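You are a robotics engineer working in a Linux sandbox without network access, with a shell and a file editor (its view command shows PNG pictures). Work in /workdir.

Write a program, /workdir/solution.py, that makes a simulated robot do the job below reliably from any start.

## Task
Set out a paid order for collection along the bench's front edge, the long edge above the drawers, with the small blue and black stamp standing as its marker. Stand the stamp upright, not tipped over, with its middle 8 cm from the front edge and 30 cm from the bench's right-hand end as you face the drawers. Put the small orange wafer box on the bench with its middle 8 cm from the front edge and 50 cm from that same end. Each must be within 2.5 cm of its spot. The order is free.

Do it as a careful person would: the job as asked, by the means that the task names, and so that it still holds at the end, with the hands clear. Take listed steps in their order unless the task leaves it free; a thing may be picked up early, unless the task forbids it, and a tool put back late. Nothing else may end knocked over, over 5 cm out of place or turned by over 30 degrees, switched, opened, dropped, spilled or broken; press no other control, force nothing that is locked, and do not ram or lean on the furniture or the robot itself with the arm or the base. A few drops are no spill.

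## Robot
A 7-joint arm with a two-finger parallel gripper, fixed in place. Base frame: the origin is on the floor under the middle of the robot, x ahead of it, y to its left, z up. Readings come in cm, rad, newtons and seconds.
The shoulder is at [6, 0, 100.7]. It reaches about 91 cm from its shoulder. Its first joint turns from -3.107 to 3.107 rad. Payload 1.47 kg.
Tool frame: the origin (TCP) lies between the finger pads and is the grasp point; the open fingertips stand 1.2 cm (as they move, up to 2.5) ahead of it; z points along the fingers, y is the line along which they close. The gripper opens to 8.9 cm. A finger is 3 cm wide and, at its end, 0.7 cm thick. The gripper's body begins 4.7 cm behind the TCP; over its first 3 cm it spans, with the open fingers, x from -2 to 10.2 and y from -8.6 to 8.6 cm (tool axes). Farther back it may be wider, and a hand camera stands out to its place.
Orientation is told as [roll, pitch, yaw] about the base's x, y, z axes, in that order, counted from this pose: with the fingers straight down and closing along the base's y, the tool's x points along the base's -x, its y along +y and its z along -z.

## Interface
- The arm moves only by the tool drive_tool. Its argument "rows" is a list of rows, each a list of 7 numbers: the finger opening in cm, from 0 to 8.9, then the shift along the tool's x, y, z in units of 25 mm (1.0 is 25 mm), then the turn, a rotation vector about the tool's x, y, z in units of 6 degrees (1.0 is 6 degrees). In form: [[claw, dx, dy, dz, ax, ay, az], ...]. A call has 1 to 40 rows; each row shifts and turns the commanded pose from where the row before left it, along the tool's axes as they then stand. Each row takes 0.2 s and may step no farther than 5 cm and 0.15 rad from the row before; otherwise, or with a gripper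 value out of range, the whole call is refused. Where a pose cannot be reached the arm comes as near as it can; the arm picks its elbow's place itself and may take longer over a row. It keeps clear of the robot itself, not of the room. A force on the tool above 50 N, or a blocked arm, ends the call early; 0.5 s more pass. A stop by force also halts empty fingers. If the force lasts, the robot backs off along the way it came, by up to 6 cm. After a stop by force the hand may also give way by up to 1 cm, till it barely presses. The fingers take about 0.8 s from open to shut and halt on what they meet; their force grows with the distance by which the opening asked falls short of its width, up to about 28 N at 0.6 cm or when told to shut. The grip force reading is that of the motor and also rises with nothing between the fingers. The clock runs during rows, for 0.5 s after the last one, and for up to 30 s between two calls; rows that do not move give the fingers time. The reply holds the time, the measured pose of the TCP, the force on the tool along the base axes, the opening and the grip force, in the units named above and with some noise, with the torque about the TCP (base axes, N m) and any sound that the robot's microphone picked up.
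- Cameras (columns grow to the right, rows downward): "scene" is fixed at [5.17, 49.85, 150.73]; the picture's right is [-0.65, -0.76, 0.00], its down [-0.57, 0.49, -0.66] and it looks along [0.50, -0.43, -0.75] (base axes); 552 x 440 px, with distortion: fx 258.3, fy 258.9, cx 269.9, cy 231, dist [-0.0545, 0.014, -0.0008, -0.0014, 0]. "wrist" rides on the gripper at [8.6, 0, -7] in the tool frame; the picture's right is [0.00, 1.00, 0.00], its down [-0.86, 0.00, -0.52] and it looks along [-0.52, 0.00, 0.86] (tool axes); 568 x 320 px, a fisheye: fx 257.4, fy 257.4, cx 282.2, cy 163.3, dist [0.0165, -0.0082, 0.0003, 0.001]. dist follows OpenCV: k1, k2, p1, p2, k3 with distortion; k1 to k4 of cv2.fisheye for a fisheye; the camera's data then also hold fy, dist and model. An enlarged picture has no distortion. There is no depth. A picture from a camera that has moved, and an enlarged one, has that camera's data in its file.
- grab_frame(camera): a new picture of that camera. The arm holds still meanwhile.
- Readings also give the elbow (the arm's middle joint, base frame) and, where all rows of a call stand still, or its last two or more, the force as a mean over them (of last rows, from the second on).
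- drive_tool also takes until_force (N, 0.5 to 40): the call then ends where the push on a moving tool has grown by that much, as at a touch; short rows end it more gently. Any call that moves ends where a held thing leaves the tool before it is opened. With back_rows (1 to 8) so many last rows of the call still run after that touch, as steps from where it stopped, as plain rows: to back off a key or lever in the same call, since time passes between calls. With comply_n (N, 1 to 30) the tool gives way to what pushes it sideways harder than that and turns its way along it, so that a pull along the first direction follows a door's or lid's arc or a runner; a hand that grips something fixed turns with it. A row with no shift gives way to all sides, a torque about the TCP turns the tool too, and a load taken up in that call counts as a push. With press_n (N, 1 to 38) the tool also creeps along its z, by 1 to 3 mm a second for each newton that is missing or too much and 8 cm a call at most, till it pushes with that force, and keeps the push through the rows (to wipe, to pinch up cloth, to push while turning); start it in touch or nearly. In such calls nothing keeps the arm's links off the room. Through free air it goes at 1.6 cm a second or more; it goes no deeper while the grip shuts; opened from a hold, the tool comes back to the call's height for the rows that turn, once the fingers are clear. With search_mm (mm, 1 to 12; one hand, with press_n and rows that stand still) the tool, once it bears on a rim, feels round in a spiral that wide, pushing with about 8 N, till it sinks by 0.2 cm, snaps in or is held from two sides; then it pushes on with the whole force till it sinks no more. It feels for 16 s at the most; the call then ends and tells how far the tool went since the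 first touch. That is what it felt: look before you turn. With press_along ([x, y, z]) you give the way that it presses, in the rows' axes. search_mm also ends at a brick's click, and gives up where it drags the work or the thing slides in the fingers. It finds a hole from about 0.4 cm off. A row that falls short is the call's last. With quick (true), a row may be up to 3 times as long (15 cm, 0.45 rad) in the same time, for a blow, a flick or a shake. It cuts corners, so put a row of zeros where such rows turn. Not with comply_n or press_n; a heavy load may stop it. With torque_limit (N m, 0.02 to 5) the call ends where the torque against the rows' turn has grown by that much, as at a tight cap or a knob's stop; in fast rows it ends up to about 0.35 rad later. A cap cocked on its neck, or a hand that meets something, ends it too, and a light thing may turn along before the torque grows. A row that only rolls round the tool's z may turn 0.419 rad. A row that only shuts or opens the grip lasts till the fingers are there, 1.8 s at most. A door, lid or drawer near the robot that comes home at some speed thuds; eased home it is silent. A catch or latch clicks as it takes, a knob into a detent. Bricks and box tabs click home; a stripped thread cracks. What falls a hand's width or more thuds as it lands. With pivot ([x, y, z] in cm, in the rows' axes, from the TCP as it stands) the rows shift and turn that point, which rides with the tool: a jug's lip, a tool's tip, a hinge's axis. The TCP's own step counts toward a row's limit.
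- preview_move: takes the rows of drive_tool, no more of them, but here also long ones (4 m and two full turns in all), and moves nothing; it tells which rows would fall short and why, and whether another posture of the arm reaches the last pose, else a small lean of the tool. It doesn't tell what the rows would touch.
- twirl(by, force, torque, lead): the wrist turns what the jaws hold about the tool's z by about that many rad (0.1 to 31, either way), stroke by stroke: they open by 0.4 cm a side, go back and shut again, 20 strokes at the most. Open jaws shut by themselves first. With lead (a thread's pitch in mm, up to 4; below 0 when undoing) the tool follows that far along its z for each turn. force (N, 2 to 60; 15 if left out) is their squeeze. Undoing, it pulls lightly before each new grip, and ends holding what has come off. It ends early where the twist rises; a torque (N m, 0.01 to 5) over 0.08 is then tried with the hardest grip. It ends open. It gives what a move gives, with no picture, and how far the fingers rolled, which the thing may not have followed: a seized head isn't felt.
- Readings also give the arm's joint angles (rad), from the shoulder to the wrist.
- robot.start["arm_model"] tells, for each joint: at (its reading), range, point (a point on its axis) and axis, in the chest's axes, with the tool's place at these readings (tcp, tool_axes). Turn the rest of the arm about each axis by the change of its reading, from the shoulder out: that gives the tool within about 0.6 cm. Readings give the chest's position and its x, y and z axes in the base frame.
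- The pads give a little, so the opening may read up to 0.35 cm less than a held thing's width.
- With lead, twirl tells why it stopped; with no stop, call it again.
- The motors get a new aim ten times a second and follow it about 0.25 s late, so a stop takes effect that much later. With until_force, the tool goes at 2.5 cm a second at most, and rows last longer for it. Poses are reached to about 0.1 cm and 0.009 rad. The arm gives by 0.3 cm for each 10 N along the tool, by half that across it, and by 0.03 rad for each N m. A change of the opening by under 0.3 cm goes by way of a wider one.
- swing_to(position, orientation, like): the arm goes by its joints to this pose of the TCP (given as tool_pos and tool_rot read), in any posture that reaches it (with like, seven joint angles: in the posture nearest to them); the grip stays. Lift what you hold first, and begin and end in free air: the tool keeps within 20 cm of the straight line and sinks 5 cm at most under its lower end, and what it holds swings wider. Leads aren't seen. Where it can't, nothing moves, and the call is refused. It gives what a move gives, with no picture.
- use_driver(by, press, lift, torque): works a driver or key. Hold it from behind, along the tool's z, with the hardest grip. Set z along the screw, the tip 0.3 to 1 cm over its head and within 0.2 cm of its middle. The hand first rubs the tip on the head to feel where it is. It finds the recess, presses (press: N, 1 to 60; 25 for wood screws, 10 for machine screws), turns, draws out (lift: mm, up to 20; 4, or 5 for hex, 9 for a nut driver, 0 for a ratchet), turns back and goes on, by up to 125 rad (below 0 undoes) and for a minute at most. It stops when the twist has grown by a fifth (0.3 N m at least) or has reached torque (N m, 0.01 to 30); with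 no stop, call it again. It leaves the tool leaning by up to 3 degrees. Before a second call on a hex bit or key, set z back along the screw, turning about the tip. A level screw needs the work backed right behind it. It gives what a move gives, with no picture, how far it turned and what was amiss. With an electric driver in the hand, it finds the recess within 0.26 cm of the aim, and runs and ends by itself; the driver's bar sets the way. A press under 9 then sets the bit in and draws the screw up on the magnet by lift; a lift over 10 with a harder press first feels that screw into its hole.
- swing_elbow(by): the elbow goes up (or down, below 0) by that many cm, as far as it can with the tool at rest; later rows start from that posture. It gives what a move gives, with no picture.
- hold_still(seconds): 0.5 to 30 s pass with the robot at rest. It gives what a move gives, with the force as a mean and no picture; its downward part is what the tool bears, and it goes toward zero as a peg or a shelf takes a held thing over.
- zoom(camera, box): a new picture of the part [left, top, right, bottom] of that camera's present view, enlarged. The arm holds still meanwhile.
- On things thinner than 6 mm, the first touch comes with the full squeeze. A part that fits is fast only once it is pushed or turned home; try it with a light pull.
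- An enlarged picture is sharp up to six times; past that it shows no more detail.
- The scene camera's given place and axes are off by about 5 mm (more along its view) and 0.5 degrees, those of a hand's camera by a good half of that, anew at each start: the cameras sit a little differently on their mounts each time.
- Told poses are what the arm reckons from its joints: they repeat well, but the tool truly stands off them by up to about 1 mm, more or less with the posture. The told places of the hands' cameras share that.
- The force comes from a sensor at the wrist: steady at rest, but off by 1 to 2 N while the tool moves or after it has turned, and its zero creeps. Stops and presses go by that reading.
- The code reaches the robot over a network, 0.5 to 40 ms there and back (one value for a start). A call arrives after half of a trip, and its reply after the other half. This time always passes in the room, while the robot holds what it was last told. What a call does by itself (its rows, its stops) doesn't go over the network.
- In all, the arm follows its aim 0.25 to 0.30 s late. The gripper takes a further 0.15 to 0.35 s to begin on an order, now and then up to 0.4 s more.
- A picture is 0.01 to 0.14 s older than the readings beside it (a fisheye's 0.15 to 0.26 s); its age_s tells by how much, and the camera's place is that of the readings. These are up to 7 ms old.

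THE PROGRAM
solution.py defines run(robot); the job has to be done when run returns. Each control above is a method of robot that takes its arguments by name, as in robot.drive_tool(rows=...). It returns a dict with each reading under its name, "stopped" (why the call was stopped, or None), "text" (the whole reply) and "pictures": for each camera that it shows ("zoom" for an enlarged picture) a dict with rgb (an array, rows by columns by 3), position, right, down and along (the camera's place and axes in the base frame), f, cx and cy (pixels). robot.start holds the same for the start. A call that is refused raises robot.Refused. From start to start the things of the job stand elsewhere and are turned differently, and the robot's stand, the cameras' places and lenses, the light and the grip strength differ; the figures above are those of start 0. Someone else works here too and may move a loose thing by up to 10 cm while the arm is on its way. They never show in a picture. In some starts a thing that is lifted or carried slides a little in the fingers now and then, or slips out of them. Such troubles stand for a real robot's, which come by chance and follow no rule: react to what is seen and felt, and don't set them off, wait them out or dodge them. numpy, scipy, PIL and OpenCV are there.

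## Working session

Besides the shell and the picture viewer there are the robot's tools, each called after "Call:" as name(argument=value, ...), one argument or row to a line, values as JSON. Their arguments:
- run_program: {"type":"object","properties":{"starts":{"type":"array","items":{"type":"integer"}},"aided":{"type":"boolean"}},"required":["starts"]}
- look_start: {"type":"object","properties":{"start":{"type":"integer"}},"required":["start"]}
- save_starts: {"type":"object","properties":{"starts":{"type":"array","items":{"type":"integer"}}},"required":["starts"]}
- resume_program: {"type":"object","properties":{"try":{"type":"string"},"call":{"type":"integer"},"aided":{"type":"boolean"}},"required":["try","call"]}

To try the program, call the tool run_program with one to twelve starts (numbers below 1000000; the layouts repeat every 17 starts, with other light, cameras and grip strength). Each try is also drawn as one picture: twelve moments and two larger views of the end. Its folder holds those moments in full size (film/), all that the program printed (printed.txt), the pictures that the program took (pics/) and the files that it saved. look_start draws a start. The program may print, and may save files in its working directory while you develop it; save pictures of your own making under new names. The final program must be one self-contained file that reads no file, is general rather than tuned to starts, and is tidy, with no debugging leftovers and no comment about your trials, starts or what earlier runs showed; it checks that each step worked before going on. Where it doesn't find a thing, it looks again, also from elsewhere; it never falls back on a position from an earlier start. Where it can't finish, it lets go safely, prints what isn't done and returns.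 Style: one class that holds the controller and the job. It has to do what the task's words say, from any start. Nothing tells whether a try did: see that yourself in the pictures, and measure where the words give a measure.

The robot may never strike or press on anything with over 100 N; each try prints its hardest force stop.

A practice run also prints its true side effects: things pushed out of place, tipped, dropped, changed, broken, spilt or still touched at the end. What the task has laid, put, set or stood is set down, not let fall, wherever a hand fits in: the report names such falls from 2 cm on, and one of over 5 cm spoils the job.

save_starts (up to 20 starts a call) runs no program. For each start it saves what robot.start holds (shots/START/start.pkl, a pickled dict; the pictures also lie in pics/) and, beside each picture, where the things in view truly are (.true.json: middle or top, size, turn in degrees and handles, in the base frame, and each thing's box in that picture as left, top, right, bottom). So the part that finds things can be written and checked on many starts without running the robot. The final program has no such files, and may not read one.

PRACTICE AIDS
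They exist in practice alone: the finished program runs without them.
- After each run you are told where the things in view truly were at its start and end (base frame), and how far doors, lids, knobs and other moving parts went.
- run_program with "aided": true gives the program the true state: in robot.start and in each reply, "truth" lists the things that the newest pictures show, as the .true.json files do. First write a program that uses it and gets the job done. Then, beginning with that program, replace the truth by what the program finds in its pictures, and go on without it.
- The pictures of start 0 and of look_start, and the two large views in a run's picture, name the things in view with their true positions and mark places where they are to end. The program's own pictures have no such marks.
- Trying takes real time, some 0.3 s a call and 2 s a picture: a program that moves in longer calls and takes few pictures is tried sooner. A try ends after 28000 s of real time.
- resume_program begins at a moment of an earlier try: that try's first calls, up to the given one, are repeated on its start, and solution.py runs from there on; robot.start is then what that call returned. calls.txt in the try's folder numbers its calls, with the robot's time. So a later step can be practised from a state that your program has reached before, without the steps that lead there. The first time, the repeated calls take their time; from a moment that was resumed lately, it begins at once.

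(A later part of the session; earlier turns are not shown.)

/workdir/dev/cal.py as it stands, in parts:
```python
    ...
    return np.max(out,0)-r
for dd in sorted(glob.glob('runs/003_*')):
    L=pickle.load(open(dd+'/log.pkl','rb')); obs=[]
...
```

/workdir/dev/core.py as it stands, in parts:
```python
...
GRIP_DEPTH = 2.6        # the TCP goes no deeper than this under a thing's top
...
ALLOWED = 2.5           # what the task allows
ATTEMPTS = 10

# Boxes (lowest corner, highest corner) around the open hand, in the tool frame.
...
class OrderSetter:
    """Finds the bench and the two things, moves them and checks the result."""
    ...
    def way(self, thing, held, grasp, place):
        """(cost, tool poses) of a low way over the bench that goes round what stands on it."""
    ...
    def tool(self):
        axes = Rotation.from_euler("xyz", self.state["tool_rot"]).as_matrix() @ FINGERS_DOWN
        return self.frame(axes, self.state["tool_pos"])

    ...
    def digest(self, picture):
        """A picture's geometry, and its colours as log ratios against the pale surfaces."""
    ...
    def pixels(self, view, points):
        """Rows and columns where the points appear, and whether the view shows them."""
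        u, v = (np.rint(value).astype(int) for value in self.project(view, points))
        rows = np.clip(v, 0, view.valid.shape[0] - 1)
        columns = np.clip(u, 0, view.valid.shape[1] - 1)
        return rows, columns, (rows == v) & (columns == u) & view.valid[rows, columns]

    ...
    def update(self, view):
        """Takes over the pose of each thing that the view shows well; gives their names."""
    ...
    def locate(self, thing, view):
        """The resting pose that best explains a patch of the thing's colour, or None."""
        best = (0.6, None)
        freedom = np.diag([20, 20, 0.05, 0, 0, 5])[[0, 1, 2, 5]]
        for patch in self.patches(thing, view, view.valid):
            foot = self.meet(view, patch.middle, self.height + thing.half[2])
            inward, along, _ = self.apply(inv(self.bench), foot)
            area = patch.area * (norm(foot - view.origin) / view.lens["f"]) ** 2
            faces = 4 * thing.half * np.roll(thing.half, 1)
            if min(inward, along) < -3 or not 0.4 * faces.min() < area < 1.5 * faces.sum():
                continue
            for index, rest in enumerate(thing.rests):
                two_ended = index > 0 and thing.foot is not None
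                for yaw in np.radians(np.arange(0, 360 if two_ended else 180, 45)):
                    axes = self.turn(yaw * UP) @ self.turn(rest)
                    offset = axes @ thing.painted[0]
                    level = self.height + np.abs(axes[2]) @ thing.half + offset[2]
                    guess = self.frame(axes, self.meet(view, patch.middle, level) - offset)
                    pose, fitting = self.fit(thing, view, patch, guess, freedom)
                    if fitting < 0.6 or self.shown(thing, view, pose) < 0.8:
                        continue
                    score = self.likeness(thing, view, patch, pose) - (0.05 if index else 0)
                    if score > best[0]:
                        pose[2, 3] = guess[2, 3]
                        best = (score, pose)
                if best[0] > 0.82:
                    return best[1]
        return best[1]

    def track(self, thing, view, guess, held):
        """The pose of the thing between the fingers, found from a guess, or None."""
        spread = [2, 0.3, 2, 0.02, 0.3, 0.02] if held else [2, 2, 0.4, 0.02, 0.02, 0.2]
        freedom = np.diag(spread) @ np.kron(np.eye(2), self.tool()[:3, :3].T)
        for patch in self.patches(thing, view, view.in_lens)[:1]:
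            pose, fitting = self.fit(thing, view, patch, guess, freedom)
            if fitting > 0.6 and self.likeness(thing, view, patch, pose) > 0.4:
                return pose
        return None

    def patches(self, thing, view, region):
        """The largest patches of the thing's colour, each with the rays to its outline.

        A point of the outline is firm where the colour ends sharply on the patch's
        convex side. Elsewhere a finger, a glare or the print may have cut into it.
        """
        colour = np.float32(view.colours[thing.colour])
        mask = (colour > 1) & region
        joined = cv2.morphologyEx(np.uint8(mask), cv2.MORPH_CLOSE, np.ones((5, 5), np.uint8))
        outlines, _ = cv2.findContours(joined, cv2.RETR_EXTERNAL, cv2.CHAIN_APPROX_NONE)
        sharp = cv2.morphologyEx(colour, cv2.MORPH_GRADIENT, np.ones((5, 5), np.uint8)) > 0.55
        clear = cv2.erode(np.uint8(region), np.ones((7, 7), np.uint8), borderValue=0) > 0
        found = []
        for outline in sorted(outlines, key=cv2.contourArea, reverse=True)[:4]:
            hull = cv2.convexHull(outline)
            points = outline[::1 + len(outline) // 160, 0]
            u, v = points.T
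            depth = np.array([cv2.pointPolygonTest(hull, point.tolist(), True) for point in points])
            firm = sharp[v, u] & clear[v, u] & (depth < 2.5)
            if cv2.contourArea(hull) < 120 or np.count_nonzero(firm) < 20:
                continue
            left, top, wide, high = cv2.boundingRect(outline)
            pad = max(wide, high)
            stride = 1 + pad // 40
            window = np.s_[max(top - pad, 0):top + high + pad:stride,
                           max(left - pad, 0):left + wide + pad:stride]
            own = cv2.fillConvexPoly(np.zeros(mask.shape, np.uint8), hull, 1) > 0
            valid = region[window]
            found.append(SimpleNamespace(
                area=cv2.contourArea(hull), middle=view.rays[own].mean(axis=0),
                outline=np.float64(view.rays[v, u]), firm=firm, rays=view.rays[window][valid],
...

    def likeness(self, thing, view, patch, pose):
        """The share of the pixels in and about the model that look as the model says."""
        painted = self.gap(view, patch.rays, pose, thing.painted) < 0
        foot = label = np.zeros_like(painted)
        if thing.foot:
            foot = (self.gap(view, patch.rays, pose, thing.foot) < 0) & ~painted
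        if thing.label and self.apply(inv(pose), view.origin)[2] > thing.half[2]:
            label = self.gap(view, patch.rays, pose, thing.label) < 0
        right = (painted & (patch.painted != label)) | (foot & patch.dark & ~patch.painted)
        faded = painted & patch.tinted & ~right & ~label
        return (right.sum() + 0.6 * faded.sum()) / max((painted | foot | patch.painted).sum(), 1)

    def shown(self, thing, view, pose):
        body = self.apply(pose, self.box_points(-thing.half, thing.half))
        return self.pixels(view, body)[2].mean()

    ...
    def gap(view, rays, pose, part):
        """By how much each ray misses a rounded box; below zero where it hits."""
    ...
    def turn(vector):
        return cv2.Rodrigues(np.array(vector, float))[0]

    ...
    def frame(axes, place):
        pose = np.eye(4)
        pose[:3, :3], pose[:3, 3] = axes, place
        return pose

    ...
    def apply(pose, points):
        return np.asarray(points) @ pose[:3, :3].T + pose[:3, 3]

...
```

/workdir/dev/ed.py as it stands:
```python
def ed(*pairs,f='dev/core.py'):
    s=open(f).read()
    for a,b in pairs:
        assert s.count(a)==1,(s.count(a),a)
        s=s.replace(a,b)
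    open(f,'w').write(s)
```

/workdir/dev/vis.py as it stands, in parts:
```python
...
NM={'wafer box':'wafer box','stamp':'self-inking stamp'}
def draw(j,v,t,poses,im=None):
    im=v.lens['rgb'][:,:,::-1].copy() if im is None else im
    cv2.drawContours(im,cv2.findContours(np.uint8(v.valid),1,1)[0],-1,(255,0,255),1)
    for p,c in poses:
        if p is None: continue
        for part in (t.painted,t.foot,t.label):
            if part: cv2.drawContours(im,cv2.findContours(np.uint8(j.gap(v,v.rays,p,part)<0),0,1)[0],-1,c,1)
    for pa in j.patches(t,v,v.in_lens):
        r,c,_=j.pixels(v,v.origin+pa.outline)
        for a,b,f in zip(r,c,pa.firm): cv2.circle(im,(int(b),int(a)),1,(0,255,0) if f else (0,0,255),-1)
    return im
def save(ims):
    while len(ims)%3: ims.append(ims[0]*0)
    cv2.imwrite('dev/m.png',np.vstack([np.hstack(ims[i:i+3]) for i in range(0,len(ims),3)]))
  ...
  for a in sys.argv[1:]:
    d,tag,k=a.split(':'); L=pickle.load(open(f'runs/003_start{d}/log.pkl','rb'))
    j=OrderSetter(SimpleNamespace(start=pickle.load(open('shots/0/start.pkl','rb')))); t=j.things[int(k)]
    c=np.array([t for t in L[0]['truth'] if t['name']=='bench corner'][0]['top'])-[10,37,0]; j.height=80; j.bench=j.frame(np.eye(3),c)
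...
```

View /workdir/dev/m.png

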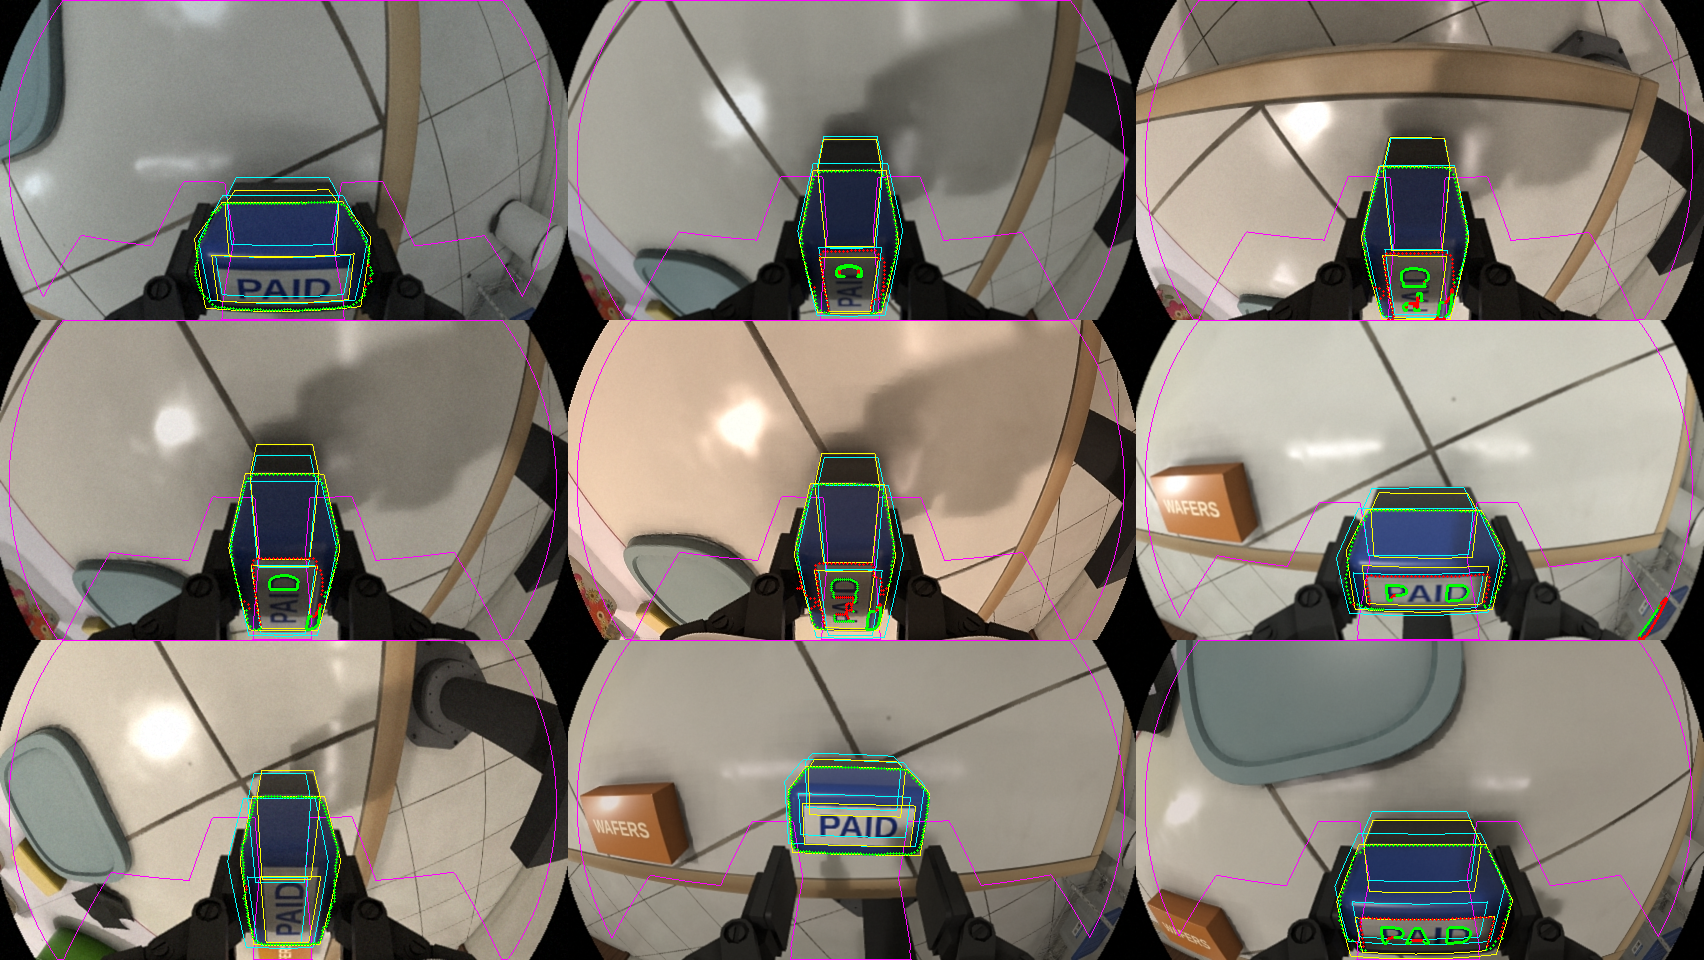

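```bash
cd /workdir; python3 - <<'E'
import sys; sys.path.insert(0,'dev'); from ed import ed
s=open('dev/core.py').read()
a=s.index('    def track(self'); b=s.index('    def likeness(')
s=s[:a]+'''    def track(self, thing, view, guess, held):
        """The pose of the thing between the fingers, found from a guess, or None."""
        spread = [2, 0.3, 2, 0.02, 0.3, 0.02] if held else [2, 2, 0.4, 0.02, 0.02, 0.2]
        freedom = np.diag(spread) @ np.kron(np.eye(2), self.tool()[:3, :3].T)
        for patch in self.patches(thing, view, view.in_lens)[:1]:
            outlines = [patch.outline]
            if thing.label:
                outlines += [self.outline(view, contour, patch.sharp, view.in_lens, thing.label)
                             for contour in self.contours(patch.blank, cv2.MORPH_OPEN)[:1]]
            pose, fitting = self.fit(view, outlines, guess, freedom)
            if fitting > 0.6 and self.likeness(thing, view, patch, pose) > 0.5:
                return pose
        return None

    def patches(self, thing, view, region):
        """The largest patches of the thing's colour in that region of the view."""
        colour = np.float32(view.colours[thing.colour])
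        mask = (colour > 1) & region
        sharp = cv2.morphologyEx(colour, cv2.MORPH_GRADIENT, np.ones((5, 5), np.uint8)) > 0.55
        found = []
        for contour in self.contours(mask, cv2.MORPH_CLOSE)[:4]:
            outline = self.outline(view, contour, sharp, view.valid, thing.painted)
            own = cv2.fillConvexPoly(np.zeros(mask.shape, np.uint8), cv2.convexHull(contour), 1) > 0
            if own.sum() < 120 or outline.firm.sum() < 12:
                continue
            left, top, wide, high = cv2.boundingRect(contour)
            pad = max(wide, high)
            stride = 1 + pad // 40
            window = np.s_[max(top - pad, 0):top + high + pad:stride,
                           max(left - pad, 0):left + wide + pad:stride]
            valid = region[window]
            found.append(SimpleNamespace(
                area=own.sum(), middle=view.rays[own].mean(axis=0), outline=outline,
                sharp=sharp, blank=own & ~mask, rays=view.rays[window][valid],
                painted=(mask & own)[window][valid], tinted=colour[window][valid] > 0.35,
                dark=view.light[window][valid] < -0.55))
        return found

    @staticmethod
    def contours(mask, cleaning):
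        cleaned = cv2.morphologyEx(np.uint8(mask), cleaning, np.ones((5, 5), np.uint8))
        found, _ = cv2.findContours(cleaned, cv2.RETR_EXTERNAL, cv2.CHAIN_APPROX_NONE)
        return sorted(found, key=cv2.contourArea, reverse=True)

    @staticmethod
    def outline(view, contour, sharp, region, part):
        """The rays to a part's contour, as far as it runs well inside the region.

        A point is firm where the colour ends sharply on the contour's convex side.
        Elsewhere a glare or the print may have cut into it.
        """
        inner = cv2.erode(np.uint8(region), np.ones((7, 7), np.uint8), borderValue=0) > 0
        hull = cv2.convexHull(contour)
        points = contour[inner[contour[:, 0, 1], contour[:, 0, 0]], 0]
        points = points[::1 + len(points) // 160]
        depth = np.array([cv2.pointPolygonTest(hull, point.tolist(), True) for point in points])
        u, v = points.T
        return SimpleNamespace(
            rays=np.float64(view.rays[v, u]), firm=sharp[v, u] & (depth < 2.5), part=part)

    def fit(self, view, outlines, guess, freedom):
        """Moves the guess along the rows of freedom (shift, turn) till the outlines agree.

        Gives the pose and the share of the firm points that lie on the model's outlines.
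        """
        to_pixels = view.lens["f"] / norm(guess[:3, 3] - view.origin)
        firm = np.concatenate([outline.firm for outline in outlines])

        def posed(amounts):
            change = amounts @ freedom
            return self.frame(self.turn(change[3:]) @ guess[:3, :3], guess[:3, 3] + change[:3])

        def errors(amounts):
            pose = posed(amounts)
            gaps = np.concatenate([self.gap(view, o.rays, pose, o.part) for o in outlines])
            error = to_pixels * gaps + 1.2      # a contour's pixels lie just inside its patch
            return np.where(firm, error, np.maximum(error, 0))

        def residuals(amounts, scale):
            error = errors(amounts) / scale
            return np.concatenate([np.sign(error) * np.sqrt(np.log1p(error ** 2)), amounts])

        amounts = np.zeros(len(freedom))
        for scale in (max(to_pixels, 8.0), 5.0, 1.5):
            amounts = least_squares(residuals, amounts, args=(scale,), method="lm",
                                    ftol=1e-3, max_nfev=120).x
        return posed(amounts), np.mean(np.abs(errors(amounts)[firm]) < 3)

'''+s[b:]
open('dev/core.py','w').write(s)
ed(('self.fit(thing, view, patch, guess, freedom)','self.fit(view, [patch.outline], guess, freedom)'))
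ed(('''        r,c,_=j.pixels(v,v.origin+pa.outline)
        for a,b,f in zip(r,c,pa.firm):''','''      for o in [pa.outline]+([j.outline(v,k,pa.sharp,v.in_lens,t.label) for k in j.contours(pa.blank,cv2.MORPH_OPEN)[:1]] if t.label else []):
        r,c,_=j.pixels(v,v.origin+o.rays)
        for a,b,f in zip(r,c,o.firm):'''),f='dev/vis.py')
E
cat > dev/cal2.py <<'E'
import sys; sys.path.insert(0,'dev'); from vis import *
np.set_printoptions(precision=2,suppress=True,linewidth=200)
X=[]
for d in sorted(glob.glob('runs/003_*')):
    L=pickle.load(open(d+'/log.pkl','rb')); obs=[]
    j=OrderSetter(SimpleNamespace(start=pickle.load(open('shots/0/start.pkl','rb'))))
    for e in L:
        if not e['tag'].startswith(('hover','near','after','around','shut')): continue
        j.state=e['st']; v=j.digest(e['pic']); t=[t for t in j.things if NM[t.name] in e['tag']][0]
        tr=[x for x in e['truth'] if x['name']==NM[t.name]][0]; g=j.frame(j.turn([0,0,np.radians(tr['yaw'])]),tr['centre'])
        pa=j.patches(t,v,v.in_lens)[0]; obs.append((v,g,pa.outline,t.colour))
        if t.label: obs+=[(v,g,j.outline(v,k,pa.sharp,v.in_lens,t.label),'label') for k in j.contours(pa.blank,cv2.MORPH_OPEN)[:1]]
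    def res(x):
        o=[]
        for v,g,ol,k in obs:
            part={'orange':ol.part,'blue':((0,0,3.6-x[6]),(x[10],x[11],x[6]),x[7]),'label':((0,0,3.6),(x[8],x[9],.01),0)}[k]
            vv=SimpleNamespace(origin=v.origin+v.axes@x[:3])
            o.append(j.gap(vv,ol.rays[ol.firm]@j.turn(v.axes@x[3:6]).T,g,part)*257/norm(v.origin-g[:3,3])+1.2)
        return np.concatenate(o)
    s=least_squares(res,[0,0,0,0,0,0,2.15,.5,2.4,1,3.1,1.7],loss='cauchy',f_scale=2); X.append(s.x[6:])
print(np.median(X,0),np.std(X,0))
E
python3 dev/cal2.py;  python3 dev/off.py 'runs/003_*' | grep -E 'shut|over|lifted|down|around'
```

```text
[2.16 0.7  2.4  1.01 3.12 1.7 ] [0.06 0.22 0.01 0.01 0.07 0.06]
('stamp', 'around', True) 12 / 12 mean [-0.02  0.06 -0.04 -0.24  0.63] max [0.35 0.64 0.49 0.75 1.08] t 0.02 []
('stamp', 'down', True) 11 / 12 mean [-0.06 -0.18  0.44 -0.    3.41] max [ 0.35  1.19  2.35  0.74 14.87] t 0.02 ['3']
('stamp', 'hover', False) 0 / 15 mean  max  t 0.0 ['1', '10', '10', '10', '12', '13', '16', '2', '3', '4', '4', '5', '6', '7', '8']
('stamp', 'hover', True) 12 / 12 mean [ 0.04 -0.1   0.06  0.02  0.  ] max [0.43 0.81 0.81 0.54 0.  ] t 0.05 []
('stamp', 'lifted', True) 12 / 12 mean [-0.13 -0.15  0.43  0.24  2.98] max [0.4  0.49 1.45 0.68 7.65] t 0.02 []
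('stamp', 'over', True) 11 / 12 mean [-0.09 -0.19  0.49  0.15  3.46] max [ 0.43  0.9   2.21  0.76 12.12] t 0.02 ['3']
('stamp', 'shut', True) 12 / 12 mean [-0.16 -0.32  0.72  0.39  5.03] max [ 0.48  0.85  2.06  0.9  12.26] t 0.02 []
('wafer box', 'around', True) 12 / 12 mean [-0.05  0.03  0.03  0.13  0.49] max [0.39 0.48 0.49 0.57 0.91] t 0.01 []
('wafer box', 'down', True) 12 / 12 mean [-0.07  0.09 -0.04  0.04  0.24] max [0.42 0.51 0.52 0.48 0.91] t 0.01 []
('wafer box', 'hover', False) 10 / 12 mean [-0.11  0.2   0.06  0.51  0.  ] max [0.83 1.26 0.81 1.34 0.  ] t 0.14 ['16', '4']
('wafer box', 'hover', True) 15 / 15 mean [ 0.05  0.04  0.11 -0.29  0.  ] max [0.27 0.69 0.81 0.81 0.  ] t 0.04 []
('wafer box', 'lifted', True) 12 / 12 mean [-0.05  0.1  -0.07  0.19  0.38] max [0.41 0.55 0.53 0.52 0.74] t 0.01 []
('wafer box', 'over', True) 12 / 12 mean [-0.09  0.08 -0.04  0.18  0.23] max [0.42 0.46 0.51 0.67 1.28] t 0.01 []
('wafer box', 'shut', True) 12 / 12 mean [-0.06  0.09 -0.06  0.27  0.45] max [0.41 0.49 0.53 0.84 1.5 ] t 0.01 []
```

```bash
cd /workdir; python3 dev/vis.py 1:shut:1 2:shut:1 4:shut:1 5:shut:1 12:shut:1 6:shut:1 8:shut:1 10:shut:1 13:shut:1; python3 -c "
import cv2,numpy as np
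a=cv2.imread('dev/m.png'); t=[cv2.resize(a[r*320+110:r*320+320,c*568+184:c*568+384],None,fx=1.6,fy=1.6) for r in range(3) for c in range(3)]; t.append(t[0]*0)
cv2.imwrite('dev/m.png',np.vstack([np.hstack(t[:5]),np.hstack(t[5:])]))"
```

```text
(no output)
```

View /workdir/dev/m.png

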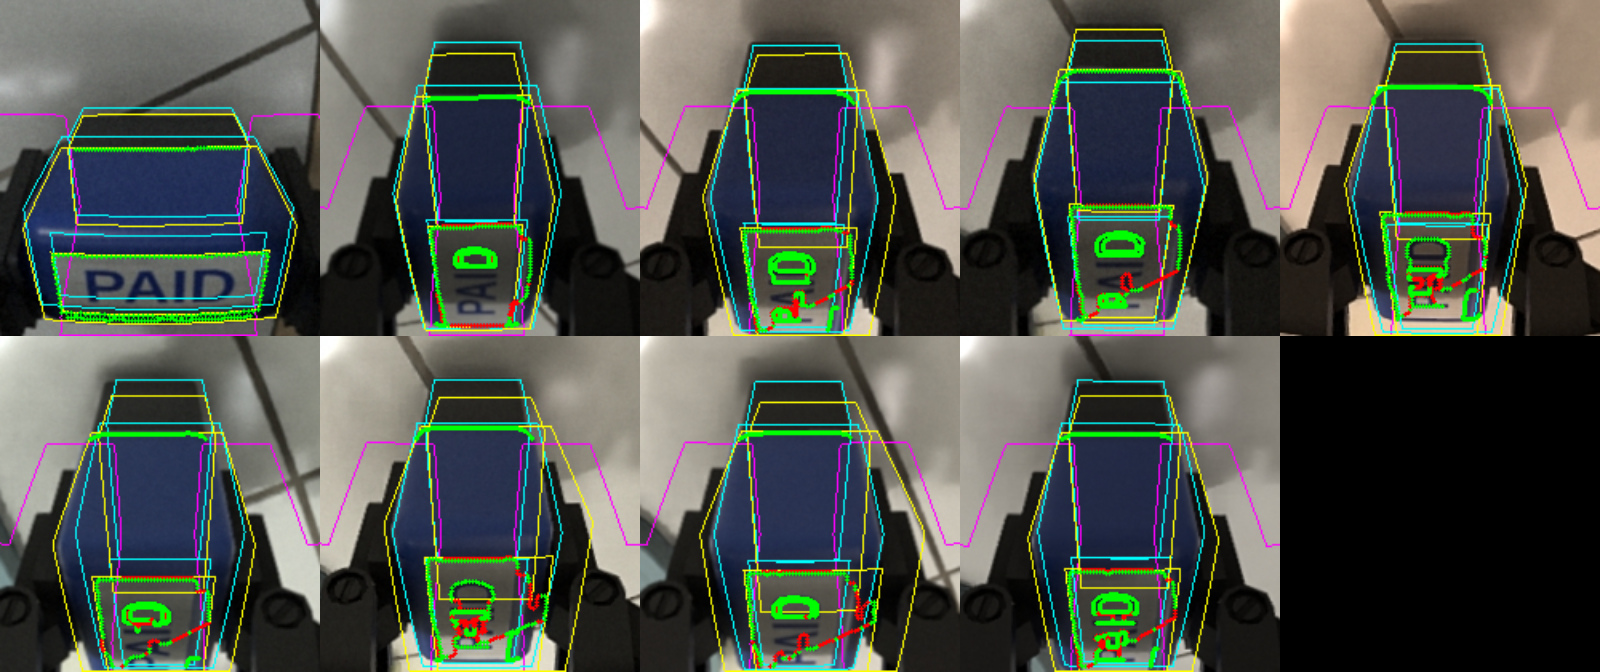

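```bash
cd /workdir; python3 - <<'E'
import sys; sys.path.insert(0,'dev'); from ed import ed
ed(('''            if thing.label:
                outlines += [self.outline(view, contour, patch.sharp, view.in_lens, thing.label)
                             for contour in self.contours(patch.blank, cv2.MORPH_OPEN)[:1]]
''','''            if thing.label:
                # The stamp hides the pads, so its outline holds in front of the fingers too.
                outlines = [self.outline(view, patch.contour, patch.firm, view.in_lens, thing.painted)]
                bordering = cv2.dilate(np.uint8(patch.solid), np.ones((5, 5), np.uint8)) > 0
                for contour in self.contours(patch.hull & ~patch.solid, cv2.MORPH_OPEN)[:1]:
                    outlines.append(self.outline(view, contour, bordering, view.in_lens, thing.label))
'''),
('''            outline = self.outline(view, contour, sharp, view.valid, thing.painted)
            own = cv2.fillConvexPoly(np.zeros(mask.shape, np.uint8), cv2.convexHull(contour), 1) > 0
''','''            own = cv2.fillConvexPoly(np.zeros(mask.shape, np.uint8), cv2.convexHull(contour), 1) > 0
            firm = sharp & (cv2.distanceTransform(np.uint8(own), cv2.DIST_L2, 3) < 3.5)
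            outline = self.outline(view, contour, firm, view.valid, thing.painted)
'''),
('''                sharp=sharp, blank=own & ~mask, rays''','''                contour=contour, firm=firm, hull=own, solid=self.largest(mask & own), rays'''),
('''    @staticmethod
    def contours(''','''    @staticmethod
    def largest(mask):
        _, labels = cv2.connectedComponents(np.uint8(mask))
        return labels == np.argmax(np.bincount(labels[mask]))

    @staticmethod
    def contours('''),
('''def outline(view, contour, sharp, region, part):''','''def outline(view, contour, firm, region, part):'''),
('''        hull = cv2.convexHull(contour)
''',''),
('''        depth = np.array([cv2.pointPolygonTest(hull, point.tolist(), True) for point in points])
''',''),
('firm=sharp[v, u] & (depth < 2.5)','firm=firm[v, u]'))
ed(('[j.outline(v,k,pa.sharp,v.in_lens,t.label) for k in j.contours(pa.blank,cv2.MORPH_OPEN)[:1]] if t.label else []','[]'),f='dev/vis.py')
E
python3 dev/off.py 'runs/003_*' | grep -E "'(shut|over|lifted|down|around)"
```

```text
('stamp', 'around', True) 12 / 12 mean [-0.03  0.06 -0.02 -0.18  0.51] max [0.35 0.63 0.49 0.63 0.95] t 0.02 []
('stamp', 'down', True) 11 / 12 mean [ 0.01 -0.02  0.2  -0.42  1.47] max [0.34 0.49 0.79 1.58 3.98] t 0.02 ['3']
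('stamp', 'lifted', True) 12 / 12 mean [-0.02  0.02  0.16  0.07  0.96] max [0.36 0.48 0.77 1.11 2.77] t 0.02 []
('stamp', 'over', True) 11 / 12 mean [-0.02 -0.05  0.28 -0.22  1.78] max [ 0.42  0.77  2.    1.36 10.89] t 0.02 ['3']
('stamp', 'shut', True) 12 / 12 mean [-0.03 -0.05  0.3   0.11  2.08] max [0.36 0.49 0.98 0.94 5.67] t 0.02 []
('wafer box', 'around', True) 12 / 12 mean [-0.05  0.03  0.03  0.13  0.49] max [0.39 0.48 0.49 0.57 0.91] t 0.02 []
('wafer box', 'down', True) 12 / 12 mean [-0.07  0.09 -0.04  0.04  0.24] max [0.42 0.51 0.52 0.48 0.91] t 0.02 []
('wafer box', 'lifted', True) 12 / 12 mean [-0.05  0.1  -0.07  0.19  0.38] max [0.41 0.55 0.53 0.52 0.74] t 0.02 []
('wafer box', 'over', True) 12 / 12 mean [-0.09  0.08 -0.04  0.18  0.23] max [0.42 0.46 0.51 0.67 1.28] t 0.02 []
('wafer box', 'shut', True) 12 / 12 mean [-0.06  0.09 -0.06  0.27  0.45] max [0.41 0.49 0.53 0.84 1.5 ] t 0.02 []
```

```bash
cd /workdir; cat > dev/trk.py <<'E'
import sys; sys.path.insert(0,'dev'); from vis import *
np.set_printoptions(precision=2,suppress=True,linewidth=200)
R=[]
for d in sorted(glob.glob('runs/003_*')):
    L=pickle.load(open(d+'/log.pkl','rb'))
    j=OrderSetter(SimpleNamespace(start=pickle.load(open('shots/0/start.pkl','rb')))); t=j.things[1]; f0=j.fit; last={}
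    def f(v,o,g,fr):
        r=f0(v,o,g,fr); last.update(o=o,r=r); return r
    j.fit=f
    for e in L:
        k=e['tag'].split()[0]
        if k not in('around','shut','lifted','over','down') or 'stamp' not in e['tag']: continue
        j.state=e['st']; v=j.digest(e['pic']); tr=[x for x in e['truth'] if x['name']==NM[t.name]][0]; g=j.frame(j.turn([0,0,np.radians(tr['yaw'])]),tr['centre'])
        if k=='around': held=inv(j.tool())@g; continue
        ok=j.track(t,v,j.tool()@held,True) is not None; p,fit=last['r']
        im=np.uint8(np.clip(v.lens['rgb'][:,:,::-1]*1.6,0,255)); im=cv2.resize(im,None,fx=2,fy=2)
        for part in (t.painted,t.foot,t.label): cv2.drawContours(im,[c*2 for c in cv2.findContours(np.uint8(j.gap(v,v.rays,p,part)<0),0,1)[0]],-1,(0,255,255),1)
        for o in last['o']:
            r,c,_=j.pixels(v,v.origin+o.rays)
            for a,b,ff in zip(r,c,o.firm): cv2.circle(im,(int(b*2),int(a*2)),1,(0,255,0) if ff else (0,0,255),-1)
        R.append((abs(np.degrees(np.arccos(min(1,p[2,2])))-tr['tilt']),d[-7:],k,ok,round(fit,2),round(j.likeness(t,v,j.patches(t,v,v.in_lens)[0],p),2),p[:3,3]-g[:3,3],im[220:,368:768]))
R.sort(key=lambda r:-r[0]-100*(not r[3]))
for r in R[:8]: print(r[:-1])
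print('fit',np.percentile([r[4] for r in R],[0,10,50]),'like',np.percentile([r[5] for r in R],[0,10,50]))
cv2.imwrite('dev/m.png',np.vstack([np.hstack([r[-1] for r in R[i:i+4]]) for i in (0,4)]))
E
python3 dev/trk.py
```

```text
(np.float64(123.37900089560074), '_start3', 'down', False, np.float64(1.0), np.float64(0.06), array([ 0.94,  0.29, 14.67]))
(np.float64(123.31820125377251), '_start3', 'over', False, np.float64(1.0), np.float64(0.06), array([ 0.91,  0.25, 14.67]))
(np.float64(10.886321667032888), '_start6', 'over', True, np.float64(0.76), np.float64(0.78), array([-0.01, -0.77,  2.  ]))
(np.float64(5.665930835704553), 'start10', 'shut', True, np.float64(0.79), np.float64(0.89), array([-0.08, -0.27,  0.98]))
(np.float64(5.2798057840403585), '_start8', 'shut', True, np.float64(0.75), np.float64(0.86), array([-0.04, -0.08,  0.54]))
(np.float64(3.978702624302103), '_start4', 'down', True, np.float64(0.9), np.float64(0.93), array([ 0.1 , -0.22,  0.63]))
(np.float64(3.328032205731475), 'start10', 'over', True, np.float64(0.87), np.float64(0.93), array([0.07, 0.01, 0.49]))
(np.float64(3.312891644248681), 'start10', 'down', True, np.float64(0.92), np.float64(0.91), array([ 0.01, -0.04,  0.58]))
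fit [0.75 0.83 0.89] like [0.06 0.89 0.92]
```

View /workdir/dev/m.png

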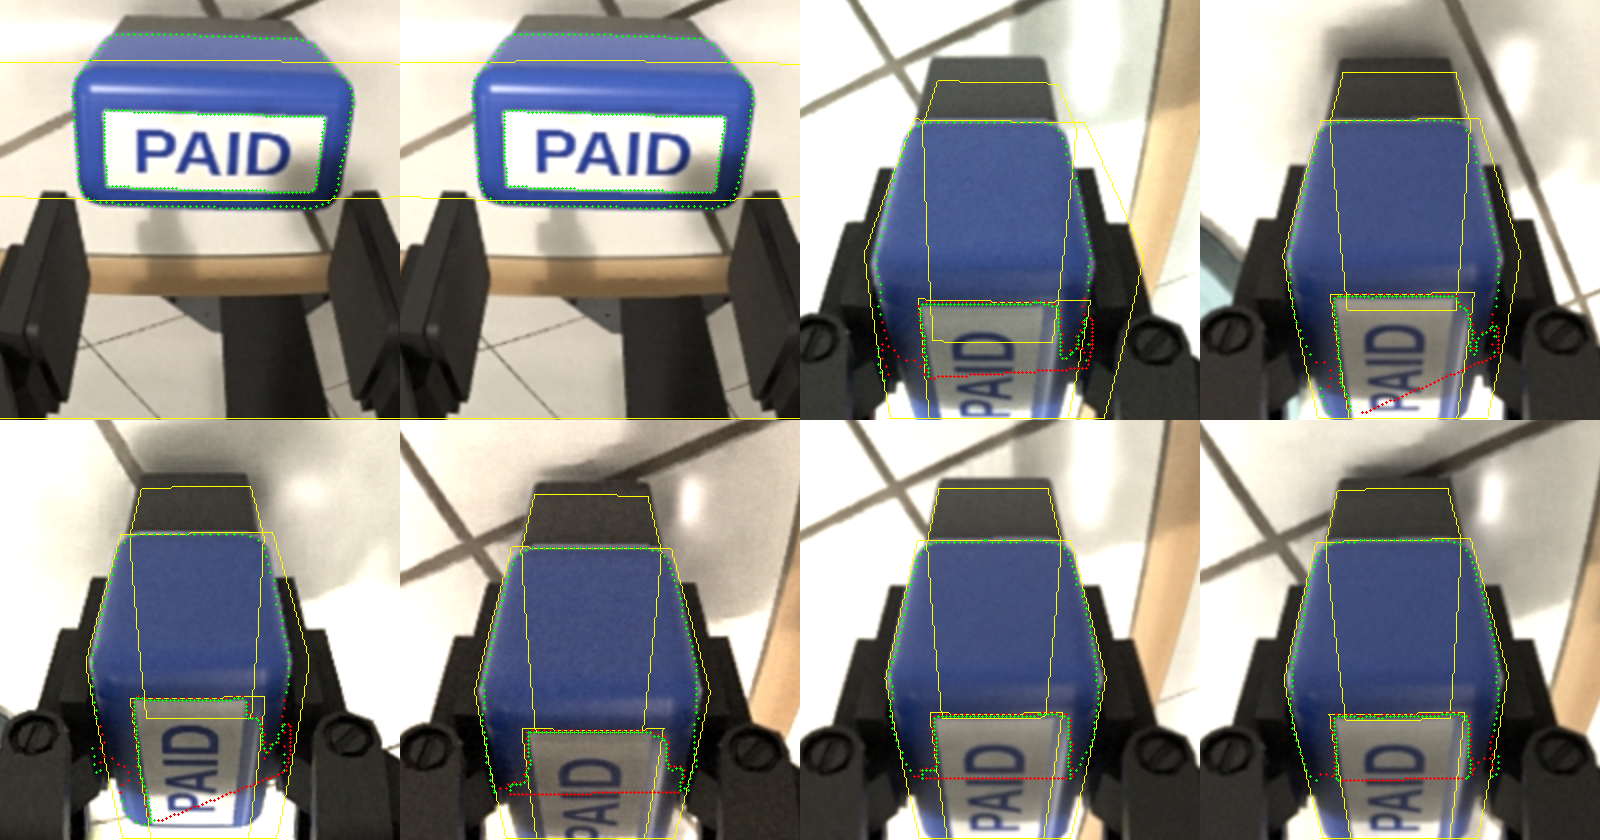

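```bash
cd /workdir; python3 - <<'E'
import sys; sys.path.insert(0,'dev'); from ed import ed
ed(('''        to_pixels = view.lens["f"] / norm(guess[:3, 3] - view.origin)
''',''),
('''            gaps = np.concatenate([self.gap(view, o.rays, pose, o.part) for o in outlines])
            error = to_pixels * gaps + 1.2      # a contour's pixels lie just inside its patch
''','''            angles = np.concatenate([
                self.gap(view, o.rays, pose, o.part) / norm(self.apply(pose, o.part[0]) - view.origin)
                for o in outlines])
            error = view.lens["f"] * angles + 1.2   # a contour's pixels lie just inside its patch
'''),
('(max(to_pixels, 8.0), 5.0, 1.5)','(view.lens["f"] / norm(guess[:3, 3] - view.origin), 4.0, 1.5)'),
('"blue": np.where(view.red < 0.08, view.blue / 0.25, 0),','"blue": np.minimum(view.blue, view.blue - view.red) / 0.2,'))
E
python3 dev/trk.py;  python3 dev/off.py 'runs/003_*' | grep stamp| grep -v 'mean  max'
python3 - <<'E'
import sys; sys.path.insert(0,'dev'); from vis import *
o=[]
for d,i in ((6,16),(12,16),(1,16),(12,1),(8,1),(3,11)):
    L=pickle.load(open(f'runs/003_start{d}/log.pkl','rb')); j=OrderSetter(SimpleNamespace(start=pickle.load(open('shots/0/start.pkl','rb')))); j.state=L[i]['st']; v=j.digest(L[i]['pic'])
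    o.append(cv2.applyColorMap(np.uint8(np.clip(v.colours['blue']*128,0,255)),cv2.COLORMAP_JET))
save(o)
E
```

```text
(np.float64(9.981495167254968), '_start6', 'down', True, np.float64(0.7), np.float64(0.79), array([ 0.05, -0.76,  1.99]))
(np.float64(9.582976917883201), '_start6', 'over', True, np.float64(0.69), np.float64(0.78), array([-0.04, -0.77,  1.91]))
(np.float64(5.441876521329152), 'start10', 'lifted', True, np.float64(0.72), np.float64(0.89), array([-0.07, -0.28,  1.  ]))
(np.float64(5.234574091188845), 'start10', 'shut', True, np.float64(0.73), np.float64(0.89), array([-0.02, -0.28,  0.98]))
(np.float64(4.914920631324913), '_start6', 'shut', True, np.float64(0.7), np.float64(0.89), array([ 0.18, -0.35,  1.18]))
(np.float64(4.8850507089634725), 'start13', 'shut', True, np.float64(0.75), np.float64(0.88), array([-0.02, -0.16,  0.92]))
(np.float64(4.326373317760144), 'start10', 'down', True, np.float64(0.88), np.float64(0.9), array([ 0.03, -0.16,  0.78]))
(np.float64(4.008876625113402), 'start10', 'over', True, np.float64(0.84), np.float64(0.92), array([ 0.04, -0.13,  0.68]))
fit [0.69 0.73 0.86] like [0.78 0.89 0.91]
('stamp', 'after', True) 12 / 12 mean [-0.02 -0.06  0.06  0.    0.  ] max [0.45 0.72 0.81 0.61 0.  ] t 0.05 []
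('stamp', 'around', True) 12 / 12 mean [-0.01  0.04 -0.02 -0.18  0.97] max [0.35 0.55 0.51 0.58 1.67] t 0.02 []
('stamp', 'down', True) 12 / 12 mean [-0.03 -0.12  0.28 -0.1   1.98] max [0.32 0.76 1.99 0.93 9.98] t 0.02 []
('stamp', 'final', False) 12 / 12 mean [ 0.14 -0.01  0.06  0.46  0.  ] max [0.71 0.52 0.81 1.44 0.  ] t 0.04 []
('stamp', 'hover', True) 12 / 12 mean [ 0.05 -0.05  0.06 -0.02  0.  ] max [0.39 0.55 0.81 0.53 0.  ] t 0.05 []
('stamp', 'lifted', True) 12 / 12 mean [-0.02 -0.03  0.19  0.04  1.18] max [0.36 0.45 1.   1.47 5.44] t 0.02 []
('stamp', 'near', True) 12 / 12 mean [ 0.04 -0.02  0.06 -0.17  0.  ] max [0.35 0.66 0.81 0.74 0.  ] t 0.06 []
('stamp', 'over', True) 12 / 12 mean [-0.04 -0.09  0.23 -0.02  1.53] max [0.41 0.77 1.91 1.26 9.58] t 0.02 []
('stamp', 'shut', True) 12 / 12 mean [-0.03 -0.11  0.28  0.21  1.99] max [0.33 0.45 1.18 1.38 5.23] t 0.02 []
('stamp', 'survey', False) 36 / 36 mean [ 0.01  0.2   0.06 -0.11  0.  ] max [0.65 0.85 0.81 2.62 0.  ] t 0.04 []
```

View /workdir/dev/m.png

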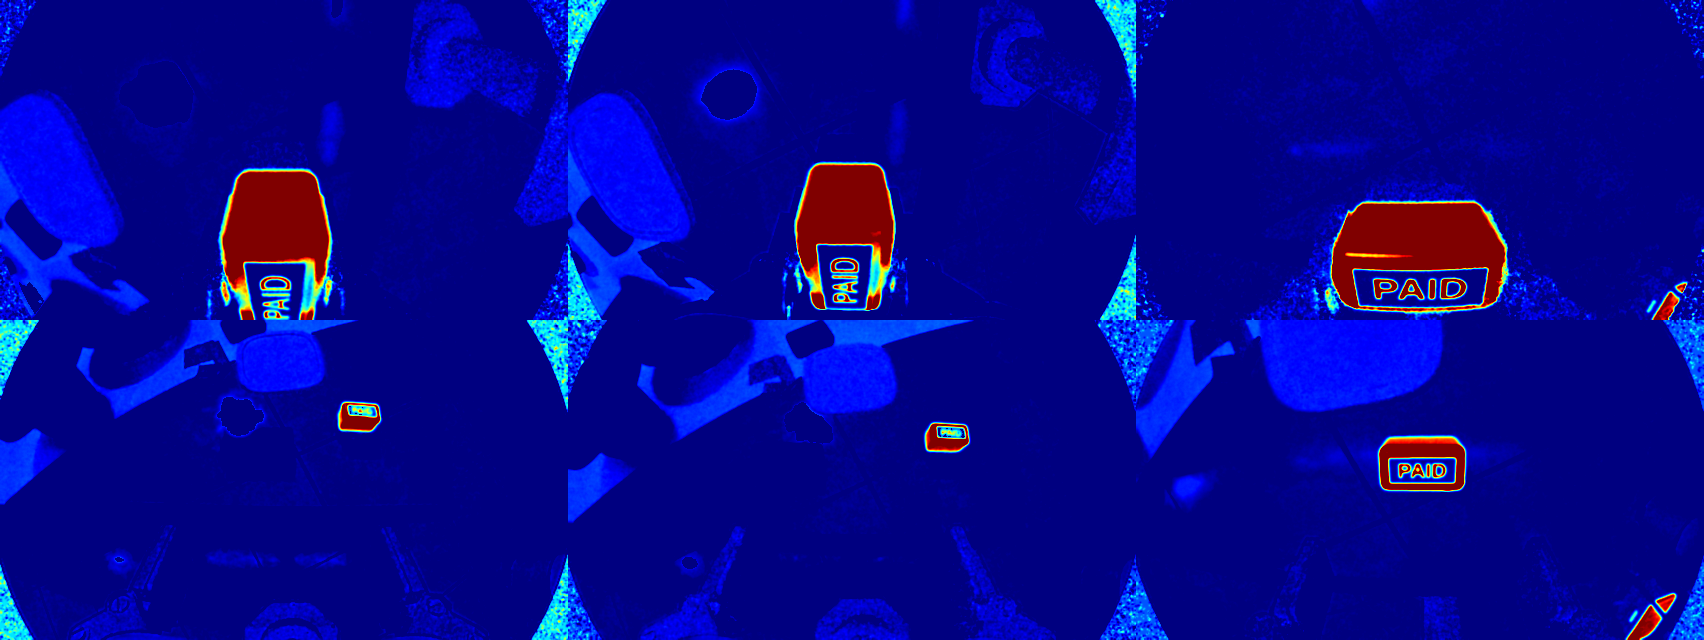

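```bash
cd /workdir; python3 - <<'E'
import sys; sys.path.insert(0,'dev'); from ed import ed
s=open('dev/core.py').read()
a=s.index('    def track(self'); b=s.index('    def likeness(')
s=s[:a]+'''    def track(self, thing, view, guess, held):
        """The pose of the thing between the fingers, found from a guess, or None."""
        patches = self.patches(thing, view, view.in_lens)
        if not patches:
            return None
        patch = patches[0]
        spread = [2, 0.3, 2, 0.02, 0.3, 0.02] if held else [2, 2, 0.4, 0.02, 0.02, 0.2]
        freedom = np.diag(spread) @ np.kron(np.eye(2), self.tool()[:3, :3].T)

        # A tall thing stands in front of the pads; a flat one is mirrored in them.
        tall = thing.half[2] > GRIP_DEPTH
        region = view.in_lens if tall else view.valid
        outlines = [self.outline(view, patch.contour, patch.firm, region, thing.painted)]
        pose, fitting = self.fit(view, outlines, guess, freedom)
        if thing.label and self.shows_label(thing, view, pose):
            for contour in self.contours(patch.blank, cv2.MORPH_OPEN)[:1]:
                outlines.append(self.outline(view, contour, patch.step > 1.4, region, thing.label))
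                pose, _ = self.fit(view, outlines, pose, freedom, scales=(3.0, 1.5))
        return pose if fitting > 0.55 and self.likeness(thing, view, patch, pose) > 0.5 else None

    def patches(self, thing, view, region):
        """The largest patches of the thing's colour in that region of the view.

        A contour is firm where the colour ends sharply on its convex side.
        Elsewhere a glare or the print may have cut into it.
        """
        colour = np.float32(view.colours[thing.colour])
        mask = (colour > 1) & region
        step = cv2.morphologyEx(colour, cv2.MORPH_GRADIENT, np.ones((5, 5), np.uint8))
        _, pieces = cv2.connectedComponents(np.uint8(mask))
        found = []
        for contour in self.contours(mask, cv2.MORPH_CLOSE)[:4]:
            hull = cv2.fillConvexPoly(np.zeros(mask.shape, np.uint8), cv2.convexHull(contour), 1)
            own = hull > 0
            firm = (step > 0.55) & (cv2.distanceTransform(hull, cv2.DIST_L2, 3) < 3.5)
            outline = self.outline(view, contour, firm, view.valid, thing.painted)
            if np.count_nonzero(mask & own) < 80 or outline.firm.sum() < 12:
                continue
            left, top, wide, high = cv2.boundingRect(contour)
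            pad = max(wide, high)
            stride = 1 + pad // 40
            window = np.s_[max(top - pad, 0):top + high + pad:stride,
                           max(left - pad, 0):left + wide + pad:stride]
            valid = region[window]
            found.append(SimpleNamespace(
                area=own.sum(), middle=view.rays[own].mean(axis=0),
                contour=contour, outline=outline, firm=firm, step=step,
                blank=own & (pieces != np.argmax(np.bincount(pieces[mask & own]))),
                rays=view.rays[window][valid], painted=(mask & own)[window][valid],
                tinted=colour[window][valid] > 0.35, dark=view.light[window][valid] < -0.55))
        return found

    @staticmethod
    def contours(mask, cleaning):
        cleaned = cv2.morphologyEx(np.uint8(mask), cleaning, np.ones((5, 5), np.uint8))
        found, _ = cv2.findContours(cleaned, cv2.RETR_EXTERNAL, cv2.CHAIN_APPROX_NONE)
        return sorted(found, key=cv2.contourArea, reverse=True)

    @staticmethod
    def outline(view, contour, firm, region, part):
        """The rays to a part's contour, as far as that runs well inside the region."""
        inner = cv2.erode(np.uint8(region), np.ones((7, 7), np.uint8), borderValue=0) > 0
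        points = contour[inner[contour[:, 0, 1], contour[:, 0, 0]], 0]
        u, v = points[::1 + len(points) // 160].T
        return SimpleNamespace(rays=np.float64(view.rays[v, u]), firm=firm[v, u], part=part)

    def fit(self, view, outlines, guess, freedom, scales=(20.0, 4.0, 1.5)):
        """Moves the guess along the rows of freedom (shift, turn) till the outlines agree.

        Points farther off than the scale, in pixels, count ever less. Gives the pose
        and the share of the firm points that lie on the model's outlines.
        """
        firm = np.concatenate([outline.firm for outline in outlines])

        def posed(amounts):
            change = amounts @ freedom
            return self.frame(self.turn(change[3:]) @ guess[:3, :3], guess[:3, 3] + change[:3])

        def errors(amounts):
            pose = posed(amounts)
            angles = [self.gap(view, outline.rays, pose, outline.part)
                      / norm(self.apply(pose, outline.part[0]) - view.origin)
                      for outline in outlines]
            error = view.lens["f"] * np.concatenate(angles) + CONTOUR_INSET
            return np.where(firm, error, np.maximum(error, 0))

        def residuals(amounts, scale):
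            error = errors(amounts) / scale
            return np.concatenate([np.sign(error) * np.sqrt(np.log1p(error ** 2)), amounts])

        amounts = np.zeros(len(freedom))
        for scale in scales:
            amounts = least_squares(residuals, amounts, args=(scale,), method="lm",
                                    ftol=1e-3, max_nfev=120).x
        agreeing = np.count_nonzero(np.abs(errors(amounts)[firm]) < 3)
        return posed(amounts), agreeing / max(firm.sum(), 1)

'''+s[b:]
open('dev/core.py','w').write(s)
ed(('''        if thing.label and self.apply(inv(pose), view.origin)[2] > thing.half[2]:
''','''        if thing.label and self.shows_label(thing, view, pose):
'''),
('''    def shown(self''','''    def shows_label(self, thing, view, pose):
        sight = self.apply(inv(pose), view.origin) - thing.label[0]
        return sight[2] > 0.2 * norm(sight)

    def shown(self'''),
('ATTEMPTS = 10\n','CONTOUR_INSET = 1.2     # pixels by which a contour lies inside its patch\nATTEMPTS = 10\n'))
ed(('def f(v,o,g,fr):\n        r=f0(v,o,g,fr)','def f(v,o,g,fr,**k):\n        r=f0(v,o,g,fr,**k)'),f='dev/trk.py')
E
python3 dev/trk.py
cat > dev/wrap.py <<'E'


import pickle as _pk, time as _t
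class Dev(OrderSetter):
    def __init__(s, robot):
        s.log=[]; s.txt=open('dev.txt','w'); outer=s
        class R:
            start=robot.start; Refused=robot.Refused
            def __getattr__(self,n):
                def f(**k):
                    r=getattr(robot,n)(**k)
                    if n!='grab_frame': outer.say('  ',n,' | '.join(l for l in r['text'].split('\n') if not l.startswith(('chest','joints allow','ft_','mean'))))
                    else: outer.log.append(dict(pic=r['pictures']['wrist'],truth=r.get('truth'),st={k:v for k,v in outer.state.items() if k!='pictures'},poses=[]))
                    return r
                return f
        np.set_printoptions(precision=2,suppress=True,linewidth=200)
        super().__init__(R())
    def say(s,*a): print(*a,file=s.txt,flush=True)
    def d(s,p): return None if p is None else f'{p[:3,3]} yaw {np.degrees(np.arctan2(p[1,0],p[0,0])):.0f} z {p[:3,2]}'
    def tr(s,t): return [(x['centre'],x['yaw'],x['tilt']) for x in s.log[-1]['truth'] or [] if t.name in x['name']] or ''
    def locate(s,t,v):
        p=super().locate(t,v); s.say('LOC',len(s.log)-1,t.name,s.d(p),s.tr(t)); s.log[-1]['poses'].append((t.name,p)); return p
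    def track(s,t,v,g,held):
        p=super().track(t,v,g,held); s.say('TRK',len(s.log)-1,t.name,s.d(p),s.tr(t)); s.log[-1]['poses'].append((t.name,p)); s.log[-1]['track']=(g,held); return p
    def plan(s,t,spot,*a,**k):
        t0=_t.process_time(); p=super().plan(t,spot,*a,**k)
        s.say('PLAN',t.name,spot,p and f'cost {p.cost:.2f} w {p.width} grasp {s.d(p.grasp)} last {s.d(p.way[-1])} n {len(p.way)}',f'{_t.process_time()-t0:.1f}s'); return p
    def survey(s):
        super().survey(); s.say('BENCH',s.d(s.bench)); print('bench',s.bench[:3,3],np.degrees(s.bench[1,0]).round(2))
        s.mischief()
    def mischief(s): pass
#EXTRA
def run(robot):
    j=Dev(robot)
    try: j.run()
    finally: _pk.dump(dict(log=j.log,bench=j.bench),open('log2.pkl','wb'))
E
cat dev/core.py dev/wrap.py > solution.py
```

```text
(np.float64(11.836949960545669), '_start6', 'down', True, np.float64(0.73), np.float64(0.76), array([-0.01, -0.91,  2.27]))
(np.float64(11.585109169824655), '_start6', 'over', True, np.float64(0.72), np.float64(0.75), array([-0.13, -0.93,  2.22]))
(np.float64(5.822877942816652), 'start10', 'lifted', True, np.float64(0.68), np.float64(0.88), array([-0.09, -0.31,  1.05]))
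(np.float64(5.487116131944371), 'start10', 'shut', True, np.float64(0.69), np.float64(0.88), array([-0.02, -0.28,  1.  ]))
(np.float64(5.391121332885062), '_start6', 'shut', True, np.float64(0.7), np.float64(0.88), array([ 0.18, -0.38,  1.24]))
(np.float64(5.229726992470397), 'start10', 'over', True, np.float64(0.77), np.float64(0.91), array([ 0.01, -0.23,  0.87]))
(np.float64(5.128791228997101), 'start10', 'down', True, np.float64(0.83), np.float64(0.9), array([ 0.02, -0.21,  0.89]))
(np.float64(5.089355901146174), '_start6', 'lifted', True, np.float64(0.77), np.float64(0.89), array([ 0.26, -0.32,  1.18]))
fit [0.68 0.73 0.92] like [0.75 0.88 0.9 ]
```

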